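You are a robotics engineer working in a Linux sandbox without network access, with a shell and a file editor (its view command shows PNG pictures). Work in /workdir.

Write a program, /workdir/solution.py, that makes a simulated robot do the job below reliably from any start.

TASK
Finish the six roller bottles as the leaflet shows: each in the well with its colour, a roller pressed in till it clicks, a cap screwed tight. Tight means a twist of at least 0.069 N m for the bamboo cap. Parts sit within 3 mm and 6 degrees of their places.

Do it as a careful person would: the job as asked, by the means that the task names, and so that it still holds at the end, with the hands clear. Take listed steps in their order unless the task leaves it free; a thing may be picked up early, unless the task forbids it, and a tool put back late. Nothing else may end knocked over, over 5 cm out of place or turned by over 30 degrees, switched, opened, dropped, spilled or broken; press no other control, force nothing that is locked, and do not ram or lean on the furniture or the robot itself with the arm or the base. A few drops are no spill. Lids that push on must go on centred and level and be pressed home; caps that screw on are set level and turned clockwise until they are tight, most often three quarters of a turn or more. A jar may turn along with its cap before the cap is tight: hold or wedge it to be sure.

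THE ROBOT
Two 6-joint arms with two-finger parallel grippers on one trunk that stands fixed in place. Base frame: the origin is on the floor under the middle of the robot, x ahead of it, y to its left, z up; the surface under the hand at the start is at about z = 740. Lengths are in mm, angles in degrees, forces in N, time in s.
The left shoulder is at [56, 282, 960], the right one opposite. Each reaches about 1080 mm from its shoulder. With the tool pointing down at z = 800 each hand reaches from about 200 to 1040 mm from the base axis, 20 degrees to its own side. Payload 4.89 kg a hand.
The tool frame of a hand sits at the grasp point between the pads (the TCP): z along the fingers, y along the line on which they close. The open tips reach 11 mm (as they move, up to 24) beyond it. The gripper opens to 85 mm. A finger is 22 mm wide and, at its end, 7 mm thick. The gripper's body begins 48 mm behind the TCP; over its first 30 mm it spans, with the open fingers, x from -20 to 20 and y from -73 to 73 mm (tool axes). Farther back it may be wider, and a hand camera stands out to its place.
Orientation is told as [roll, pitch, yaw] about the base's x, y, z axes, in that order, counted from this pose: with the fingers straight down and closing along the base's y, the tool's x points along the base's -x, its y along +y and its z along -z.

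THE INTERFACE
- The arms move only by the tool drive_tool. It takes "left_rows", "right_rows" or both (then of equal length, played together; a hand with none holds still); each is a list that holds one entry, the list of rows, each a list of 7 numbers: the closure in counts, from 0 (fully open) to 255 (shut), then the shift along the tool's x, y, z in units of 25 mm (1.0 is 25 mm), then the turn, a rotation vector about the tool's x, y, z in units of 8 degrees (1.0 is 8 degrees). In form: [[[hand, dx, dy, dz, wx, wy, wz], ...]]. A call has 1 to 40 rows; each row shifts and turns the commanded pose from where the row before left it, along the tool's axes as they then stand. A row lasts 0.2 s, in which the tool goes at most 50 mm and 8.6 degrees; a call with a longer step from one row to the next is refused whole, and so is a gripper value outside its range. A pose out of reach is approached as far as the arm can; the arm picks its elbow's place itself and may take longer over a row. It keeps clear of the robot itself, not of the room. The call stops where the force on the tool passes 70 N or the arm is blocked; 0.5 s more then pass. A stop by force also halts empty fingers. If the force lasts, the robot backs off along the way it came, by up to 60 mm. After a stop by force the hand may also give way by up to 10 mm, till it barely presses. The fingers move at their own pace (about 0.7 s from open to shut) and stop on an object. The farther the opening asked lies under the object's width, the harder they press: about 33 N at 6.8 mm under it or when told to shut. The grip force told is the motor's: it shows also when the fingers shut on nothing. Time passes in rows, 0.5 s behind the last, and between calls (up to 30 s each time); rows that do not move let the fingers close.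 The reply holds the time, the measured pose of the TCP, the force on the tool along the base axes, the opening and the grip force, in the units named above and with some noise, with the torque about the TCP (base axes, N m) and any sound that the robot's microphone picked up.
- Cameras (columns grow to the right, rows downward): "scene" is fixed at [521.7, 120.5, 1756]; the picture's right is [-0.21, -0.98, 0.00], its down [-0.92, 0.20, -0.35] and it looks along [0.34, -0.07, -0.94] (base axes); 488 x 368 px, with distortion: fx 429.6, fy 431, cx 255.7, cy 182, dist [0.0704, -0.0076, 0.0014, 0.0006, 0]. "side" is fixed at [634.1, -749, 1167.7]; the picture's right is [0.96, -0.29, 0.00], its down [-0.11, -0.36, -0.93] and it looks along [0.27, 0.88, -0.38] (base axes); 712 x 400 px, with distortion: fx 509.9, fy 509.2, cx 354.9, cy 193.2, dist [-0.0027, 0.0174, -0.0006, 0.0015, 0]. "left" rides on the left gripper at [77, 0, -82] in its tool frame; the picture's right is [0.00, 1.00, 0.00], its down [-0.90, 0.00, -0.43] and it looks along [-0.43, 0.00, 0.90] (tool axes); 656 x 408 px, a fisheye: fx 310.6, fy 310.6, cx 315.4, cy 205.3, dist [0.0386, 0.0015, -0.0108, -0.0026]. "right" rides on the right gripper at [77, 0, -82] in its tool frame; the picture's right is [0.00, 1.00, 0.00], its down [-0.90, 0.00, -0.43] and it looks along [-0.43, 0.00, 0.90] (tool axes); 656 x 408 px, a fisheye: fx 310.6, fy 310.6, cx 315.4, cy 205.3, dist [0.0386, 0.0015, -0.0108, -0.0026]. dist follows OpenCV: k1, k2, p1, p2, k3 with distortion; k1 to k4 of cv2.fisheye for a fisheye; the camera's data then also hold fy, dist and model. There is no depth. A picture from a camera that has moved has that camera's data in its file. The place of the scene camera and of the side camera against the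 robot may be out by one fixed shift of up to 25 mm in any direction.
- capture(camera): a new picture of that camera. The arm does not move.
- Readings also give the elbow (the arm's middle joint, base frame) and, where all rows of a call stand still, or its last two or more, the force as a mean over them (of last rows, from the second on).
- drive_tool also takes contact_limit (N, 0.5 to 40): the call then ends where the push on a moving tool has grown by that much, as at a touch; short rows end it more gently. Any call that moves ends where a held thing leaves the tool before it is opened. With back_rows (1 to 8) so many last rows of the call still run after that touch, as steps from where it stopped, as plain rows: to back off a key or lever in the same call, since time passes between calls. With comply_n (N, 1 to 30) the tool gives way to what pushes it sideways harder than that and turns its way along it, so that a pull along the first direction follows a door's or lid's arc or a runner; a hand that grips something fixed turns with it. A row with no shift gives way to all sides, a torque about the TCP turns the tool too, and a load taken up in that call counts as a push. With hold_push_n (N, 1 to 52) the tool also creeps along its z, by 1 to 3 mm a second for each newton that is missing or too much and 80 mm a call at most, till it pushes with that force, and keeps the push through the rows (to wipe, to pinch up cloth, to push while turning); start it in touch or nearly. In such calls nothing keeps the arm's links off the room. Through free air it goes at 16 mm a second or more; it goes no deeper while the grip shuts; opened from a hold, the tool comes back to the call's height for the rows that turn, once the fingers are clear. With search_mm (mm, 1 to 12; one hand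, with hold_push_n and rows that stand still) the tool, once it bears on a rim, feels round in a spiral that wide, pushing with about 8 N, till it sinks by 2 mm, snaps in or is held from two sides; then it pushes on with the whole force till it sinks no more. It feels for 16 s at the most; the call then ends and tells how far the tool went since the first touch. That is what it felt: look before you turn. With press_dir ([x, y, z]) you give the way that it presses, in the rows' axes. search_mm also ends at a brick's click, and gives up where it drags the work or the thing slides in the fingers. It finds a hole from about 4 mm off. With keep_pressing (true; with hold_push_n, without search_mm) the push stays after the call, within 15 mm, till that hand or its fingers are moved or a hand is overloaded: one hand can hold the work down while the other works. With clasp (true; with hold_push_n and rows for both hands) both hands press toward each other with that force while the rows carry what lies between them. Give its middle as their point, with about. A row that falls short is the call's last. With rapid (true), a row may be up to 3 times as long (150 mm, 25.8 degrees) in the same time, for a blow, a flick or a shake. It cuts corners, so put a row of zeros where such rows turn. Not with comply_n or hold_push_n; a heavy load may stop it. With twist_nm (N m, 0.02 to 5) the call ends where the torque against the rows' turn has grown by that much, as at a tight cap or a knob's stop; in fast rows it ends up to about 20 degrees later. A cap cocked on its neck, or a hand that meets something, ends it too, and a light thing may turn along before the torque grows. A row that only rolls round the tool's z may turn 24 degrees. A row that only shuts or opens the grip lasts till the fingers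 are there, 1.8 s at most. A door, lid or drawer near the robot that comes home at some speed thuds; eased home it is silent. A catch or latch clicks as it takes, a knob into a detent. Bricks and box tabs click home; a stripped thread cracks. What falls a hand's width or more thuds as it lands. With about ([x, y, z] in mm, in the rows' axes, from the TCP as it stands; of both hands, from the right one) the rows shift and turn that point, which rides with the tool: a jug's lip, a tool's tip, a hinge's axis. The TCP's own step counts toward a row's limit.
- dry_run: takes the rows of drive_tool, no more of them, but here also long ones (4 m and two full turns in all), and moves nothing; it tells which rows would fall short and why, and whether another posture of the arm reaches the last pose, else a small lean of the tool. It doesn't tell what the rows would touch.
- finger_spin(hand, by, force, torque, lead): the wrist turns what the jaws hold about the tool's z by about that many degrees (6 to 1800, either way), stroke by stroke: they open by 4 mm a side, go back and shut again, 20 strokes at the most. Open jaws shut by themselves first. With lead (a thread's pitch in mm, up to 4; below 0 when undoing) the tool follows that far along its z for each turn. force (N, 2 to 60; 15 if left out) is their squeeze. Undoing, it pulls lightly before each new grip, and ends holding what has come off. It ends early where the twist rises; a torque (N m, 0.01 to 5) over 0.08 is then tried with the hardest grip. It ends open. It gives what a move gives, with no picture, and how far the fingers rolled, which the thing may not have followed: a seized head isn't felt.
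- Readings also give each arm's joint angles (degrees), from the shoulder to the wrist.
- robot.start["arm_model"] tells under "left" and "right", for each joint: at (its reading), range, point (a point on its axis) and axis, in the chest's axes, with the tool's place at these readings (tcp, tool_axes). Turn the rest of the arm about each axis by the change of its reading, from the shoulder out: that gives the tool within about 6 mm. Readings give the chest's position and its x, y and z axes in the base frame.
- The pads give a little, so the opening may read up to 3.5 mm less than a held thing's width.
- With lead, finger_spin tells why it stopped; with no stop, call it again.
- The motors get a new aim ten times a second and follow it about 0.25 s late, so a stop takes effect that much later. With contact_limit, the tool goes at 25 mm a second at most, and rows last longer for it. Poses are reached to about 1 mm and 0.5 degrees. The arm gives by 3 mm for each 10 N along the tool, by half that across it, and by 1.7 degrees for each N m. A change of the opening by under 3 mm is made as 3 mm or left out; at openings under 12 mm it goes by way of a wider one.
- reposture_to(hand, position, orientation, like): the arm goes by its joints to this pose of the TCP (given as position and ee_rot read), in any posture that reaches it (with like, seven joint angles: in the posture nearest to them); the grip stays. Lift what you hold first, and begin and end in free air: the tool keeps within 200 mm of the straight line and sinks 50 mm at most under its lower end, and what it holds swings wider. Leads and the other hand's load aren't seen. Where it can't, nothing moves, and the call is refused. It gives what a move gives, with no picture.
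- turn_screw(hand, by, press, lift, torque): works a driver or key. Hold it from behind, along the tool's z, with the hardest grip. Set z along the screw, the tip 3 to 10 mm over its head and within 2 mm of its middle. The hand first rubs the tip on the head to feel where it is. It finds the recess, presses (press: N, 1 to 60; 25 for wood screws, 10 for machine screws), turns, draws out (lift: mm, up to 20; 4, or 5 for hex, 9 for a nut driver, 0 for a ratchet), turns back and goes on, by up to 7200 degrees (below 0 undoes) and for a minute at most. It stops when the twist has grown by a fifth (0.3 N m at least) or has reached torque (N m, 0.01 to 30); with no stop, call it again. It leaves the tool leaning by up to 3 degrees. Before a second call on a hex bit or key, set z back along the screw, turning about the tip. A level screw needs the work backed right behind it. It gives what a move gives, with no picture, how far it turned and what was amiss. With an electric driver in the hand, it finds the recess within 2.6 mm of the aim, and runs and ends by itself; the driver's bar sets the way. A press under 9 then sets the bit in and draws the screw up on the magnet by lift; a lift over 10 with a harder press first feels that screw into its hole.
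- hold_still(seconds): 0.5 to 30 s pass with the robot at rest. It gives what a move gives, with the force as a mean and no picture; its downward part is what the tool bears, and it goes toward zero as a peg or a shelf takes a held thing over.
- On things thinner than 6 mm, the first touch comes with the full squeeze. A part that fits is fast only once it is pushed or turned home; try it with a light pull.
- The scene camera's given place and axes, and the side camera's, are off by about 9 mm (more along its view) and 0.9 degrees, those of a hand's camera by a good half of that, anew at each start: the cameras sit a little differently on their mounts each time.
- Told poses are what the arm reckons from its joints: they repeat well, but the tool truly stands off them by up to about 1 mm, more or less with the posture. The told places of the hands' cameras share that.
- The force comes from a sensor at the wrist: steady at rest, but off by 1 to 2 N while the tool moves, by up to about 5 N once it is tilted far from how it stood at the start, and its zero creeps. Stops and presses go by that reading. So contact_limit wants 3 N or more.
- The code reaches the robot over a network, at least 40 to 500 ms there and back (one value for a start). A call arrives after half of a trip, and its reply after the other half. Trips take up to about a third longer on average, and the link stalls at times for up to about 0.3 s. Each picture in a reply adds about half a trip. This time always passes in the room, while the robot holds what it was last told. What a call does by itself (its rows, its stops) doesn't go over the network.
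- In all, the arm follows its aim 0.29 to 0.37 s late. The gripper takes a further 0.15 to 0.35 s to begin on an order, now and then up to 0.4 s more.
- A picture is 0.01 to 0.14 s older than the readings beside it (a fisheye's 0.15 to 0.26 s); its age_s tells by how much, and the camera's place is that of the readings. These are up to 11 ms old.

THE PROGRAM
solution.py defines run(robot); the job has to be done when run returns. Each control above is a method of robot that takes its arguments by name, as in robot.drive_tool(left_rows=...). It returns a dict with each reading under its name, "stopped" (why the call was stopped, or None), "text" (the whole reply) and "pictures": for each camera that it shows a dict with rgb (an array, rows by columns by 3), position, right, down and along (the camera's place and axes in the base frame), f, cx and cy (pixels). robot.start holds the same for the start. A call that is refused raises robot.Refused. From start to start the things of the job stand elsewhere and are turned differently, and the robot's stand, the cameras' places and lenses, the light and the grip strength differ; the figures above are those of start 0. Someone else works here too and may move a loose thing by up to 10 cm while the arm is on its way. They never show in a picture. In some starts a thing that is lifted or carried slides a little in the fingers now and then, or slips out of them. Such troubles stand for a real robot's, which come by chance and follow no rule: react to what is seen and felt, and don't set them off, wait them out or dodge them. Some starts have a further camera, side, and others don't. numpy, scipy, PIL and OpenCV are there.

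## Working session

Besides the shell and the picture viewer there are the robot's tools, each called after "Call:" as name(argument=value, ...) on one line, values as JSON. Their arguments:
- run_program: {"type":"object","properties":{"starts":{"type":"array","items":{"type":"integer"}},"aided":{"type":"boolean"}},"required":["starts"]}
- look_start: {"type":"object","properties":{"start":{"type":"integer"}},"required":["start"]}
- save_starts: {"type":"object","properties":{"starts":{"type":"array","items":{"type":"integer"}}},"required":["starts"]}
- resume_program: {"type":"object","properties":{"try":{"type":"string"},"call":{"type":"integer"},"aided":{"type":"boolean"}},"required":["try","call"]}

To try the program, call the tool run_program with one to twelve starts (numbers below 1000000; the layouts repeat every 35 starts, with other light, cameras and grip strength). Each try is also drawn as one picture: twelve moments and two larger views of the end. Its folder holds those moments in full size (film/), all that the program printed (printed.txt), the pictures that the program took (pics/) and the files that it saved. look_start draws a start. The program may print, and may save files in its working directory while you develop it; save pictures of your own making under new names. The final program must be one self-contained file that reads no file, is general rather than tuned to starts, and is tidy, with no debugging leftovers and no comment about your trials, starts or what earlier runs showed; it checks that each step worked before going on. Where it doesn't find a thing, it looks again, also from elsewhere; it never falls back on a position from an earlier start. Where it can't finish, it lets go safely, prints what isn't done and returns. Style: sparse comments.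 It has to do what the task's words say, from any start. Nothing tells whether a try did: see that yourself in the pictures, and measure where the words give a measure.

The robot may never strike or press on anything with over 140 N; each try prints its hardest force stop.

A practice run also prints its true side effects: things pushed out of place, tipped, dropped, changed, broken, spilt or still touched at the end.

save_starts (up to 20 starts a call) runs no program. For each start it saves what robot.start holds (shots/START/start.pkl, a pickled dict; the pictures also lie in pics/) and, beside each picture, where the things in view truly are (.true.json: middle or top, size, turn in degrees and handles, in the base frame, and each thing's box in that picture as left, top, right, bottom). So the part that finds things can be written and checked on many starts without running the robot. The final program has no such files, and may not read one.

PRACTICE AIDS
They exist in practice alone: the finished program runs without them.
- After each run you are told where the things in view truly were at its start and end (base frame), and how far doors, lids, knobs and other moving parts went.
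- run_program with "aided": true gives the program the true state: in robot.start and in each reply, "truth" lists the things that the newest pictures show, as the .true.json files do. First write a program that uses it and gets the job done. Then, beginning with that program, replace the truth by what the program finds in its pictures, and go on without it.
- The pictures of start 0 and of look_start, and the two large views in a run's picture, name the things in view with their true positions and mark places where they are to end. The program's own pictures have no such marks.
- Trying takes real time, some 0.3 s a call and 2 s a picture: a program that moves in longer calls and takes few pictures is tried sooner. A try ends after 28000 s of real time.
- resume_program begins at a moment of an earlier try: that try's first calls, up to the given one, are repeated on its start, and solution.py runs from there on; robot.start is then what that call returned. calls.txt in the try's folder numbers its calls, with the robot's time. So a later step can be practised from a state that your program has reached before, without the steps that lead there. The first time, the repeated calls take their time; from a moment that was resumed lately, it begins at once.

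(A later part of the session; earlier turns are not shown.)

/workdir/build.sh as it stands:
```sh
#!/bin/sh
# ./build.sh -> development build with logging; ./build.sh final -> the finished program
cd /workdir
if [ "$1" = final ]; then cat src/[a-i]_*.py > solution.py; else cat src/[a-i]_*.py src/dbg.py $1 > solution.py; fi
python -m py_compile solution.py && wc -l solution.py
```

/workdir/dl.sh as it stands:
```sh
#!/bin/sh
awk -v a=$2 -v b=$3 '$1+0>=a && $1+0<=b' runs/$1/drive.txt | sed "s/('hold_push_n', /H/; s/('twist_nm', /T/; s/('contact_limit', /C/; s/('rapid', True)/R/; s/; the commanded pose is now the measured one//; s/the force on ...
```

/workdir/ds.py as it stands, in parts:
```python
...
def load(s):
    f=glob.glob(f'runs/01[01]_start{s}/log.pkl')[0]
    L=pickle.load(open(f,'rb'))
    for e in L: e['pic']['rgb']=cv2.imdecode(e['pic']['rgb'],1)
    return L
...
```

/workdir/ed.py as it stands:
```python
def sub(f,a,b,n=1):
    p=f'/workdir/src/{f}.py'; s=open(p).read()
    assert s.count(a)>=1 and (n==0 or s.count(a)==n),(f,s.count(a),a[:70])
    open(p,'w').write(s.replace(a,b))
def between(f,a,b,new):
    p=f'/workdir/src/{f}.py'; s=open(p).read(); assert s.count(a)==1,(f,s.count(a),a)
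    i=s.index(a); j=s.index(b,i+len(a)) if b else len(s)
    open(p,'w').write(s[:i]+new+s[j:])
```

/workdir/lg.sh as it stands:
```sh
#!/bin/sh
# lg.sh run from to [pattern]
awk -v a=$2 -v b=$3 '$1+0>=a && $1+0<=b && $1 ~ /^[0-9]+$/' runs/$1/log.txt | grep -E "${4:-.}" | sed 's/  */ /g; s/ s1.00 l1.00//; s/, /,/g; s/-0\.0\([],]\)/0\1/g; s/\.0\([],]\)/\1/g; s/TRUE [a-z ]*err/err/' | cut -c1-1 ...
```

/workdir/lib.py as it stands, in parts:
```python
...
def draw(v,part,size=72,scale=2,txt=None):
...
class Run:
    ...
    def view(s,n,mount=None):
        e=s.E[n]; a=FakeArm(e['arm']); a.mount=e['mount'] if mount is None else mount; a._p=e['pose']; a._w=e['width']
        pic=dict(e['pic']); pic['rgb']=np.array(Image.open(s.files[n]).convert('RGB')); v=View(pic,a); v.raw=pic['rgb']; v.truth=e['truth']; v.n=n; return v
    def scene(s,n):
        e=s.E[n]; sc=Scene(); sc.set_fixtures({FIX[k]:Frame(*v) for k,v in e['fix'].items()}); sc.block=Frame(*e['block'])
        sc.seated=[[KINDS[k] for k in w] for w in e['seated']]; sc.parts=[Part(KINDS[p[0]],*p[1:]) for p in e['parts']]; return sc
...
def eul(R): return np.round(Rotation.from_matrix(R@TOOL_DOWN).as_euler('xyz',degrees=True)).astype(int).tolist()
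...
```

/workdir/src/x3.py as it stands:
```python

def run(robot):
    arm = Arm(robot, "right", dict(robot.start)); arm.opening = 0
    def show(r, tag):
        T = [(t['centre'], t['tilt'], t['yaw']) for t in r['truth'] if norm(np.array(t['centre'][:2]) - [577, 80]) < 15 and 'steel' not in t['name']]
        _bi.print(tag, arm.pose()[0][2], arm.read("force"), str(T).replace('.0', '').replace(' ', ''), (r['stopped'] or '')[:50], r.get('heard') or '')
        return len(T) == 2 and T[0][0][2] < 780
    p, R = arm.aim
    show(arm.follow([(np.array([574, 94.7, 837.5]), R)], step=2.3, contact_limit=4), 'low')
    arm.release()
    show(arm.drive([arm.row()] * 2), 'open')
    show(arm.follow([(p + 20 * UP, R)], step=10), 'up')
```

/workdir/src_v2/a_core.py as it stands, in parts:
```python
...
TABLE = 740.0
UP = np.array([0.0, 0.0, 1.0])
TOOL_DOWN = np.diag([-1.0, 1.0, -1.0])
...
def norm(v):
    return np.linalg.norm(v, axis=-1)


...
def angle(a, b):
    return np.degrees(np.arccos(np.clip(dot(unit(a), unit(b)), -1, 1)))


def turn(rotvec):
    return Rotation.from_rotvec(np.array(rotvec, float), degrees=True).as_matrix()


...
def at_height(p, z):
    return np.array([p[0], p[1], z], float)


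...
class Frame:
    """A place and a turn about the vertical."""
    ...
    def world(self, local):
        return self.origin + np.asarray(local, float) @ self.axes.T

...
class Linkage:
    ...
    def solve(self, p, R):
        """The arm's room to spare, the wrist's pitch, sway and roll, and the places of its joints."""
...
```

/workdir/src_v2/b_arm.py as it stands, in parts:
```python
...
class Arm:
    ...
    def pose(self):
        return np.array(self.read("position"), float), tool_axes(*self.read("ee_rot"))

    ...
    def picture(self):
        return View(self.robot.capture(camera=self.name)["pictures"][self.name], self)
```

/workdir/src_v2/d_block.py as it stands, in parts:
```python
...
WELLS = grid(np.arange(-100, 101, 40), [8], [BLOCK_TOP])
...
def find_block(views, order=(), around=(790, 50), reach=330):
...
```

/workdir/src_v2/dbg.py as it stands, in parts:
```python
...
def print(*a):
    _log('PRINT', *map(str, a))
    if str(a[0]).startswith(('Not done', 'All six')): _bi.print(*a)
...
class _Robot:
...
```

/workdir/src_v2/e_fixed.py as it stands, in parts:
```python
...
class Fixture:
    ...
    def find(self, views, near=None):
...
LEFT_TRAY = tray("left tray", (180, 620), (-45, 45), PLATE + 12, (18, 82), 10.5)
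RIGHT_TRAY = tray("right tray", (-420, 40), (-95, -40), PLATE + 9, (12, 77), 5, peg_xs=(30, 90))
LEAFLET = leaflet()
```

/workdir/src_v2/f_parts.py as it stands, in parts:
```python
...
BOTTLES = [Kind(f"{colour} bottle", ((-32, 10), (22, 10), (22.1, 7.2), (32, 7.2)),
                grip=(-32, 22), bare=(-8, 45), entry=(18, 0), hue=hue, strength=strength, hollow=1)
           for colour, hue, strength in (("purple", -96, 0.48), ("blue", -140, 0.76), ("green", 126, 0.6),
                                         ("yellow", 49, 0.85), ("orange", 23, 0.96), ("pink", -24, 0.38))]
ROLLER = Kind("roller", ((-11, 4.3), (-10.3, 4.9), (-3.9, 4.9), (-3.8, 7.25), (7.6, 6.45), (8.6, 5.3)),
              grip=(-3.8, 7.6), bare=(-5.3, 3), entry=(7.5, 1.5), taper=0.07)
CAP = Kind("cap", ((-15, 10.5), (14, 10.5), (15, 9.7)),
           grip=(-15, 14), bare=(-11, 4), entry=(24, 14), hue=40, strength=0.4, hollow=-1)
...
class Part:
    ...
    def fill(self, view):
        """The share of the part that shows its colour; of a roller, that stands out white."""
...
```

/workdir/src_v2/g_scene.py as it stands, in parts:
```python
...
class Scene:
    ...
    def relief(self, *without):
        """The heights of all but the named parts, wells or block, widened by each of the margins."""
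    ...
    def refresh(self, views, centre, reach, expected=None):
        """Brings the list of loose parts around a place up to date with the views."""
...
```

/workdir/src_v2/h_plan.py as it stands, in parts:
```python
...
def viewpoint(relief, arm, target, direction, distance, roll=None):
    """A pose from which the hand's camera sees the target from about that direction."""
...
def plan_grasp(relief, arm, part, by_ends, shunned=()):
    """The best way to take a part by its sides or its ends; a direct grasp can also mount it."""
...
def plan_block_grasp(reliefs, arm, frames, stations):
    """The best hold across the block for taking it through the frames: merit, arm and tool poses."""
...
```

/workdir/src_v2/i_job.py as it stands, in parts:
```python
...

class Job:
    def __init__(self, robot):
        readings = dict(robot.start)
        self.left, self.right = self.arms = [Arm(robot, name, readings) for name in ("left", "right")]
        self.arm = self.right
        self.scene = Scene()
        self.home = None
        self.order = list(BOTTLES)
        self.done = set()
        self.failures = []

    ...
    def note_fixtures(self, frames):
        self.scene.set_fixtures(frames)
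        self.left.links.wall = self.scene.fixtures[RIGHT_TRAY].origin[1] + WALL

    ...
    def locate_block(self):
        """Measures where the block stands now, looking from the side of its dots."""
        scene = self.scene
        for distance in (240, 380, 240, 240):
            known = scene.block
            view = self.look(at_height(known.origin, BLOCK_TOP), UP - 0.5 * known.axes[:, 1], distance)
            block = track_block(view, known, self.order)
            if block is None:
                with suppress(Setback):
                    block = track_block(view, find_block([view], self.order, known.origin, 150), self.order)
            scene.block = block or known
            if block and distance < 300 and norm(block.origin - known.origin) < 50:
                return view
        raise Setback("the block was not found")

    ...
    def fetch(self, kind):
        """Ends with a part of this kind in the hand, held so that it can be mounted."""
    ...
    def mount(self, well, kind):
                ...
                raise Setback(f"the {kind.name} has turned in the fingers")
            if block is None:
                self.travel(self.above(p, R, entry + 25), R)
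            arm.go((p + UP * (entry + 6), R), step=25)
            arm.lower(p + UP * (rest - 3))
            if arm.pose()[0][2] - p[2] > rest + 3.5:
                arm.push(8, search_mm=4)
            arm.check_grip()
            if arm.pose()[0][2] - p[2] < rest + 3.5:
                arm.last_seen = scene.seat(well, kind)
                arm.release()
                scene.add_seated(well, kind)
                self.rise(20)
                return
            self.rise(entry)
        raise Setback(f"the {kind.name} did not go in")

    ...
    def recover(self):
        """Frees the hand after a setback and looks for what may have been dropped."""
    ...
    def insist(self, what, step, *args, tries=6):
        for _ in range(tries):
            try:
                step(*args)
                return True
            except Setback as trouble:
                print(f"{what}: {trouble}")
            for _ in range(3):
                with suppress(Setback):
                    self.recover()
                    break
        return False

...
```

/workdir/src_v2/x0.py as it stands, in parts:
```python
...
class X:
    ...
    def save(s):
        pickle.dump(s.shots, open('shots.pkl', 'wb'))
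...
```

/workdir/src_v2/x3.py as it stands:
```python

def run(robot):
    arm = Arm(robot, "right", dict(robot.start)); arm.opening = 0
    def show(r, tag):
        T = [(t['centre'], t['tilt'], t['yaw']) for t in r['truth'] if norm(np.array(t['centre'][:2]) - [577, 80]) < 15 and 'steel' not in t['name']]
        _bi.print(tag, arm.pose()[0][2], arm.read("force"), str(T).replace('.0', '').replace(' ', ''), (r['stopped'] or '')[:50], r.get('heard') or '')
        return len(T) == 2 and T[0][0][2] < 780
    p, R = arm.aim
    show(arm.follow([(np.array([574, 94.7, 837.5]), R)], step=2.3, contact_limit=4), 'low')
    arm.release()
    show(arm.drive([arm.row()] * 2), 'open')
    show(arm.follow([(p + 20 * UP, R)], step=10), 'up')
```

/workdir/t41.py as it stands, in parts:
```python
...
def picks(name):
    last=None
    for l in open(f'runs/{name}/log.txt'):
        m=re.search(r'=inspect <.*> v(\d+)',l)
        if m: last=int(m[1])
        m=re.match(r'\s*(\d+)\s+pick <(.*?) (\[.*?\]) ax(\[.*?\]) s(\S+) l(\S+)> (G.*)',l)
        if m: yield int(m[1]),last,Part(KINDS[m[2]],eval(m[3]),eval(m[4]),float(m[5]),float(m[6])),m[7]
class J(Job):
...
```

```bash
cd /workdir; ./dl.sh 024_start26 216 217; ./dl.sh 024_start29 305 306; ./dl.sh 024_start33 708 710;  ./lg.sh 024_start26 218 235 '=inspect'; ./lg.sh 024_start29 307 330 '=inspect'; ./lg.sh 024_start33 700 730 '=inspect| pick <'; for c in $(grep "=push 8" runs/024_start34/log.txt | awk '{print $1}'); do ./lg.sh 024_start34 $((c-8)) $c '=lower|=push|SLIP|track|=pick' | cut -c1-70 | tr '\n' ';'; echo; done
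cat > t56.py <<'EOF'
from t41 import *
ims=[]
for name,call in (('024_start26',213),('024_start29',302),('024_start33',706),('024_start34',321),('024_start86',440),('020_start31',344)):
    r=Run(name); c,n,p,g=[x for x in picks(name) if x[0]==call][0]
    ims.append(np.vstack([draw(r.view(k),p,80,2,f'{name[9:]} {k} f{p.fill(r.view(k)):.2f}') for k in (n-1,n)]))
Image.fromarray(np.hstack(ims)).save('v/a.png')
EOF
python t56.py
```

```text
216 r n7 [C4)] [666.1,-197.6,765.6] [-0.1,0.4,3.8] [-1.5,-1.1,0.7] [0.15,-0.18,0.04] 34.9  
217 r n1 [] [666.1,-197.6,765.6] [-0.1,0.3,3.8] [-1.5,-1.4,0.6] [0.17,-0.18,0.04] 0.0  
305 r n7 [C4)] [674.9,-71.2,766.5] [-0.2,45.6,28.1] [-0.6,-0.3,1.5] [0.13,-0.16,-0.02] 26.8  
306 r n1 [] [674.9,-71.2,766.5] [-0.2,45.6,28.1] [-0.7,-0.2,1.4] [0.11,-0.15,-0.01] 0.0  
708 r n2 [] [957.2,-290.3,801.2] [0.1,-40.1,0.0] [1.9,-1.2,0.5] [0.09,0.25,0.11] 33.2  
709 r n14 [C4)] [957.5,-290.4,766.2] [0.1,-40.1,0.0] [1.5,-1.1,1.2] [0.07,0.27,0.11] 33.2  
710 r n1 [] [957.5,-290.4,766.2] [0.1,-40.1,0.0] [1.5,-1.0,1.0] [0.06,0.26,0.1] 0.0  
 232 =inspect <roller [646.7,-118.8,747] ax[-0.9,0.44,-0.07] s0.31 l0.11> v63 err[-0.3,-0.8,0] tilt94
 321 =inspect <roller [573.5,-122,747] ax[0.9,0.43,-0.07] s0.20 l0.02> v74 err[0.5,0,0] tilt94
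 706 =inspect <cap [962.6,-290.5,755] ax[0,0,-1] s0.39 l0.16> v106 
 706 pick <cap [962.6,-290.5,755] ax[0,0,-1] s0.39 l0.16> G(m7.3 right [957.1,-290.5,767] R[0,-40,0] o33 b11.0 d0)
 725 =inspect <cap [1007.4,-233,755] ax[0,0,-1] s0.47 l0.17> v112 
 725 pick <cap [1007.4,-233,755] ax[0,0,-1] s0.47 l0.17> G(m7.3 right [1000.2,-233.5,767] R[0,-40,4] o33 b10.9 d0)
 431 =track_block v99 None ; 433 =track_block v100 F(561.7,79.9,89.7) err[0.7,-1.1]; 437 =lower [535.1,180,825.2] 8.43; 439 =push 8 [532.8,182.1,827.6];
 717 =pick <cap [-1.1,0,21.6] ax[-0.71,0,-0.71]> 20.30; 718 SLIP [-1.2,0.5,-0.2] tilt4 down [0.7,0,0.7]; 719 =track_block v128 F(561.8,79.7,89.8) err[0.8,-1.3]; 722 =lower [538.5,143.9,840.5] 9.09; 723 SLIP [-2.4,0.1,-1.5] tilt1 down [0.7,0,0.7]; 724 =push 8 [538.2,144.1,831.8];
```

View /workdir/v/a.png

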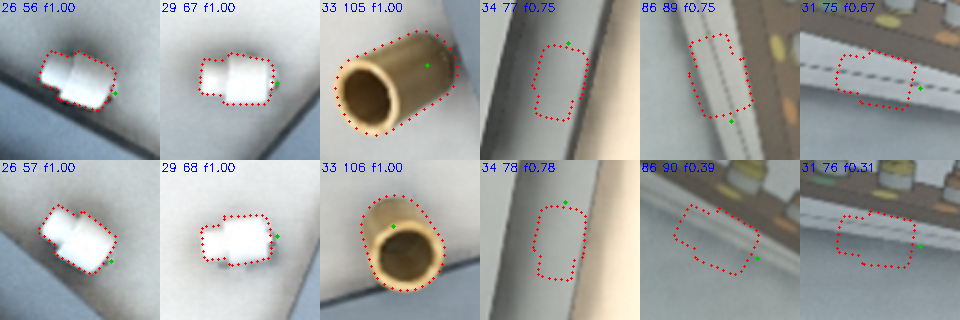

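```bash
cd /workdir; cat > src/x4.py <<'EOF'

def restore(robot, run, n):
    f = open(f'/workdir/runs/{run}/views.pkl', 'rb'); E = [_pk.load(f) for _ in range(n + 1)]; e = E[n]
    K = {k.name: k for k in BOTTLES + [ROLLER, CAP]}; X = {k.name: k for k in (LEFT_TRAY, RIGHT_TRAY, LEAFLET)}
    j = Job(_Robot(robot)); sc = j.scene
    j.note_fixtures({X[k]: Frame(*v) for k, v in e['fix'].items()}); sc.block = Frame(*e['block'])
    sc.seated = [[K[k] for k in w] for w in e['seated']]; sc.parts = [Part(K[p[0]], *p[1:]) for p in e['parts']]
    for a in j.arms: a.mount = [x['mount'] for x in E if x['arm'] == a.name][-1]
    j.arm = getattr(j, e['arm']); j.home = Frame(*E[24]['block'])
    if e['held']: j.arm.held = Part(K[e['held'][0]], *e['held'][1:]); j.arm.opening = 0
    return j
def tell(j, well, tag):
    j.arm.picture(); c = j.scene.block.world(WELLS[well])
    _bi.print(tag, str([(t['name'][:4], t['centre'], t['tilt']) for t in _ST['truth'] if norm(np.array(t['centre'][:2]) - c[:2]) < 18 and 'block' not in t['name']]).replace('.0', '').replace(' ', ''))
EOF
cat src/x4.py > src/x3.py; cat >> src/x3.py <<'EOF'
def run(robot):
    j = restore(robot, '020_start30', 95); fetch = j.fetch
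    for well, tilt in ((3, 8), (4, -13), (5, 20)):
        done = []
        def wrong(kind):
            if j.arm.held is None or done: fetch(kind)
            if not done:
                h = j.arm.held; foot = h.centre - 10 * h.axis; h.axis = turn([0, tilt, 0]) @ h.axis; h.centre = foot + 10 * h.axis
                if abs(h.axis[0]) > 0.82: h.axis = turn([0, -2 * tilt, 0]) @ h.axis; h.centre = foot + 10 * h.axis
            done.append(1)
        j.fetch = wrong
        j.insist('m', j.mount, well, CAP, tries=2); tell(j, well, f'set {tilt} {len(done)}')
        ok = j.insist('s', j.screw_cap, well, tries=1); tell(j, well, f'screwed {ok}')
EOF
./build.sh src/x3.py
```

```text
1739 solution.py
```

Call:
resume_program(try="020_start30", call=574, aided=true)

```text
start 30: the program ran to its end; ended at 1442 s after 210 calls; force stops 0; side effects: none; picture: runs/025_start30/film.png
truly, at the start (base frame, mm): bottle block middle [837.0, 13.0, 752.0], turned 134.0 degrees; purple roller bottle middle [902.0, 211.0, 780.0], turned 89.0 degrees; blue roller bottle middle [791.0, 406.0, 780.0], turned 102.0 degrees; green roller bottle middle [816.0, 259.0, 780.0], turned 38.0 degrees; yellow roller bottle middle [896.0, 424.0, 772.0], turned -143.0 degrees; orange roller bottle middle [819.0, 212.0, 780.0], turned -123.0 degrees; pink roller bottle middle [925.0, 372.0, 780.0], turned 48.0 degrees; steel roller middle [607.0, -253.0, 747.0], turned -98.0 degrees; bamboo cap middle [807.0, -217.0, 758.0], turned -103.0 degrees; steel roller middle [642.0, -399.0, 747.0], turned 9.0 degrees; bamboo cap middle [806.0, -257.0, 758.0], turned -167.0 degrees; steel roller middle [662.0, -208.0, 747.0], turned -26.0 degrees; bamboo cap middle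 [883.0, -312.0, 758.0], turned -143.0 degrees; steel roller middle [851.0, -190.0, 755.0], turned -167.0 degrees; bamboo cap middle [820.0, -139.0, 755.0], turned 99.0 degrees; steel roller middle [958.0, -191.0, 747.0], turned 39.0 degrees
truly, at the end (base frame, mm): bottle block middle [582.0, 60.0, 752.0], turned 91.0 degrees; purple roller bottle middle [577.0, -40.0, 778.0], turned 5.0 degrees; blue roller bottle middle [576.0, 0.0, 778.0], turned -47.0 degrees; green roller bottle middle [576.0, 40.0, 778.0], turned -127.0 degrees; yellow roller bottle middle [576.0, 80.0, 778.0], turned 77.0 degrees; orange roller bottle middle [575.0, 119.0, 778.0], turned 123.0 degrees; pink roller bottle middle [575.0, 160.0, 778.0], turned -110.0 degrees; bamboo cap middle [576.0, 80.0, 815.0], turned 114.0 degrees; bamboo cap middle [576.0, 40.0, 815.0], turned 42.0 degrees; bamboo cap middle [575.0, 160.0, 815.0], turned -168.0 degrees; steel roller middle [576.0, 80.0, 814.0], turned 49.0 degrees; bamboo cap middle [575.0, 119.0, 815.0], turned -178.0 degrees; steel roller middle [575.0, 160.0, 814.0], turned 4.0 degrees; bamboo cap middle [576.0, 0.0, 815.0], turned -6.0 degrees; steel roller middle [575.0, 119.0, 814.0], turned 120.0 degrees; bamboo cap middle [577.0, -40.0, 815.0], turned -106.0 degrees
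set 8 1 [('yell',[575,80,778],0),('bamb',[575,80,820],0),('stee',[575,80,814],0)]
screwed True [('yell',[575,80,778],0),('bamb',[575,80,815],0),('stee',[575,80,814],0)]
set -13 1 [('oran',[574,121,778],0),('bamb',[574,121,820],0),('stee',[574,121,814],0)]
screwed True [('oran',[575,119,778],0),('bamb',[575,119,815],0),('stee',[575,119,814],0)]
set 20 1 [('pink',[574,159,778],0),('bamb',[574,159,820],0),('stee',[574,159,814],0)]
screwed True [('pink',[575,160,778],0),('bamb',[575,160,815],0),('stee',[575,160,814],0)]
```

```bash
cd /workdir; cat > t57.py <<'EOF'
from t41 import *
import tracemalloc,resource
tracemalloc.start()
def pk(tag):
    c,p=tracemalloc.get_traced_memory(); print(tag,c//10**6,p//10**6,resource.getrusage(0).ru_maxrss//1000,end=' | '); tracemalloc.reset_peak()
r=Run('024_start86'); V=[r.view(n) for n in range(3)]; pk('views')
LEFT_TRAY.find(V[:2]); pk('tray'); LEAFLET.find(V); pk('leaf'); find_block(V); pk('block')
sc=r.scene(25); sc.parts=[]; V=[r.view(n) for n in range(18,25)]; sc.refresh(V,at_height(sc.fixtures[RIGHT_TRAY].origin,TABLE),(330,360)); pk('survey'); del V
j=J(sc); rel=[sc.relief(sc.block),sc.relief(sc.block)]; pk('relief'); j.right.aim=(np.array([480.,-450,1050]),TOOL_DOWN)
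viewpoint(rel[0],j.right,np.array([800,0,760.]),UP,200); pk('vp')
plan_block_grasp(rel,j.right,[sc.block,sc.block],np.arange(-40,41,10)); pk('bg')
EOF
python t57.py; echo; awk 'length>120' src/[a-i]_*.py | wc -l; awk '{print length}' src/[a-i]_*.py | sort -n | tail -1; python -m pyflakes --version 2>&1 | head -1
```

```text
views 30 39 166 | tray 30 80 219 | leaf 30 76 220 | block 30 119 271 | survey 114 158 309 | relief 164 196 358 | vp 164 195 370 | bg 164 220 397 | 
11
134
python3.13: No module named pyflakes
```

```bash
cd /workdir; cat > e10.py <<'EOF'
from ed import *
sub('i_job',"            if arm.pose()[0][2] - p[2] < rest + 3.5:\n","            if arm.pose()[0][2] - p[2] < rest + 3.5 or \"snap\" in arm.sounds:\n")
sub('i_job',"""            except Setback as trouble:
                print""","""            except TROUBLES as trouble:
                print""")
sub('i_job',"""                with suppress(Setback):
                    self.recover()""","""                with suppress(*TROUBLES):
                    self.recover()""")
sub('i_job',"""

class Job:""","""
TROUBLES = (Setback, ValueError, IndexError)  # a fit that degenerates is tried again like any setback


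class Job:""")
sub('i_job',"wall\n\nTROUBLES","wall\nTROUBLES")
sub('i_job',"        self.done = set()\n","")
EOF
python e10.py; sed -n 1,10p src/i_job.py; cat > t58.py <<'EOF'
from t41 import *
r=Run('024_start86'); c,n,p,g=[x for x in picks('024_start86') if x[0]==798][0]
sc=r.scene(n); sc.parts=[p]; j=J(sc); print(sc.fixtures[LEAFLET].origin,sc.fixtures[LEAFLET].yaw)
rel=sc.relief(p)
for i in range(6):
    G=plan_grasp(rel,j.right,p,i==5); print(round(G.merit,1),np.round(G.p,1),eul(G.R),'roll',round(90-angle(G.R[:,1],UP)),round(G.opening),round(G.bite,1),np.round((p.centre-G.p)@G.R,1),np.round(p.axis@G.R,2),round(j.right.links.solve(G.p,G.R)[0]))
Image.fromarray(np.hstack([draw(r.view(k),p,260,2) for k in (n-1,n)])).save('v/a.png')
EOF
python t58.py
```

```text
# ---------------------------------------------------------------- the job

TIGHT = 0.1  # N m: the 0.069 asked for, plus room for the noise of the sensor
WALL = 910  # farther to the left of the right tray, the arm's joints would meet the wall
TROUBLES = (Setback, ValueError, IndexError)  # a fit that degenerates is tried again like any setback


class Job:
[985.00171897 109.31160166   0.        ] -0.9069578947251732
1.5 [1014.  -138.5  770. ] [12, 45, -87] roll 8 43 3.0 [-0.5 -0.4 27.9] [ 0.68 -0.4   0.62] 4
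1.3 [1013.  -128.4  773.9] [-16, -27, 97] roll -14 40 1.5 [ 2.9  0.5 25.5] [-0.88  0.3   0.37] 5
2.0 [1012.8 -133.9  773.6] [-17, -26, 101] roll -15 36 1.2 [-1.9  0.  27.9] [-0.89  0.25  0.38] 5
-1.4 [1013.3 -141.8  771.4] [0, -50, 77] roll 0 36 2.2 [ 0.8 -0.  31.2] [-0.56  0.51  0.65] 5
1.5 [1013.7 -138.5  770.2] [-9, -41, 89] roll -7 44 3.5 [-1.6  0.3 28. ] [-0.71  0.43  0.56] 5
-6.6 [1008.3 -136.9  767.4] [0, -25, 60] roll 0 39 -0.3 [-11.3  -0.   24. ] [-0.61  0.74  0.29] 5
```

View /workdir/v/a.png

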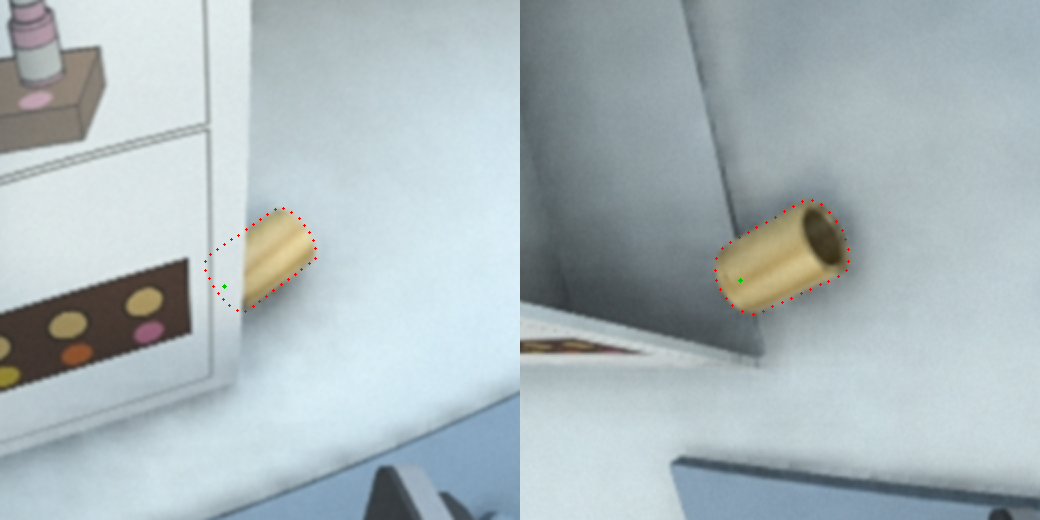

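```bash
cd /workdir && cat build.sh && wc -l src/*.py && ls
```

```text
#!/bin/sh
# ./build.sh -> development build with logging; ./build.sh final -> the finished program
cd /workdir
if [ "$1" = final ]; then cat src/[a-i]_*.py > solution.py; else cat src/[a-i]_*.py src/dbg.py $1 > solution.py; fi
python -m py_compile solution.py && wc -l solution.py
  151 src/a_core.py
  138 src/b_arm.py
   95 src/c_view.py
   45 src/collect.py
   95 src/d_block.py
   91 src/dbg.py
   80 src/e_fixed.py
  220 src/f_parts.py
  114 src/g_scene.py
  220 src/h_plan.py
  508 src/i_job.py
   65 src/x0.py
   12 src/x1.py
   21 src/x2.py
   27 src/x3.py
   14 src/x4.py
 1896 total
__pycache__
build.sh
cal.pkl
cal0.pkl
caps.pkl
dl.sh
ds.py
e1.py
e10.py
e2.py
e3.py
e4.py
e5.py
e6.py
e7.py
e8.py
e9.py
ed.py
ends.pkl
lg.sh
lib.py
mont.py
o1.txt
o2.txt
pics
pr.sh
runs
shots
solution.py
src
src_v1
src_v2
start0
t1.py
t10.py
t11.py
t12.py
t13.py
t14.py
t15.py
t2.py
t20.py
t21.py
t22.py
t23.py
t3.py
t30.py
t31.py
t32.py
t33.py
t34.py
t4.py
t40.py
t41.py
t42.py
t43.py
t44.py
t45.py
t46.py
t47.py
t48.py
t49.py
t5.py
t50.py
t51.py
t52.py
t53.py
t54.py
t55.py
t56.py
t57.py
t58.py
t6.py
t7.py
t8.py
t9.py
v
```

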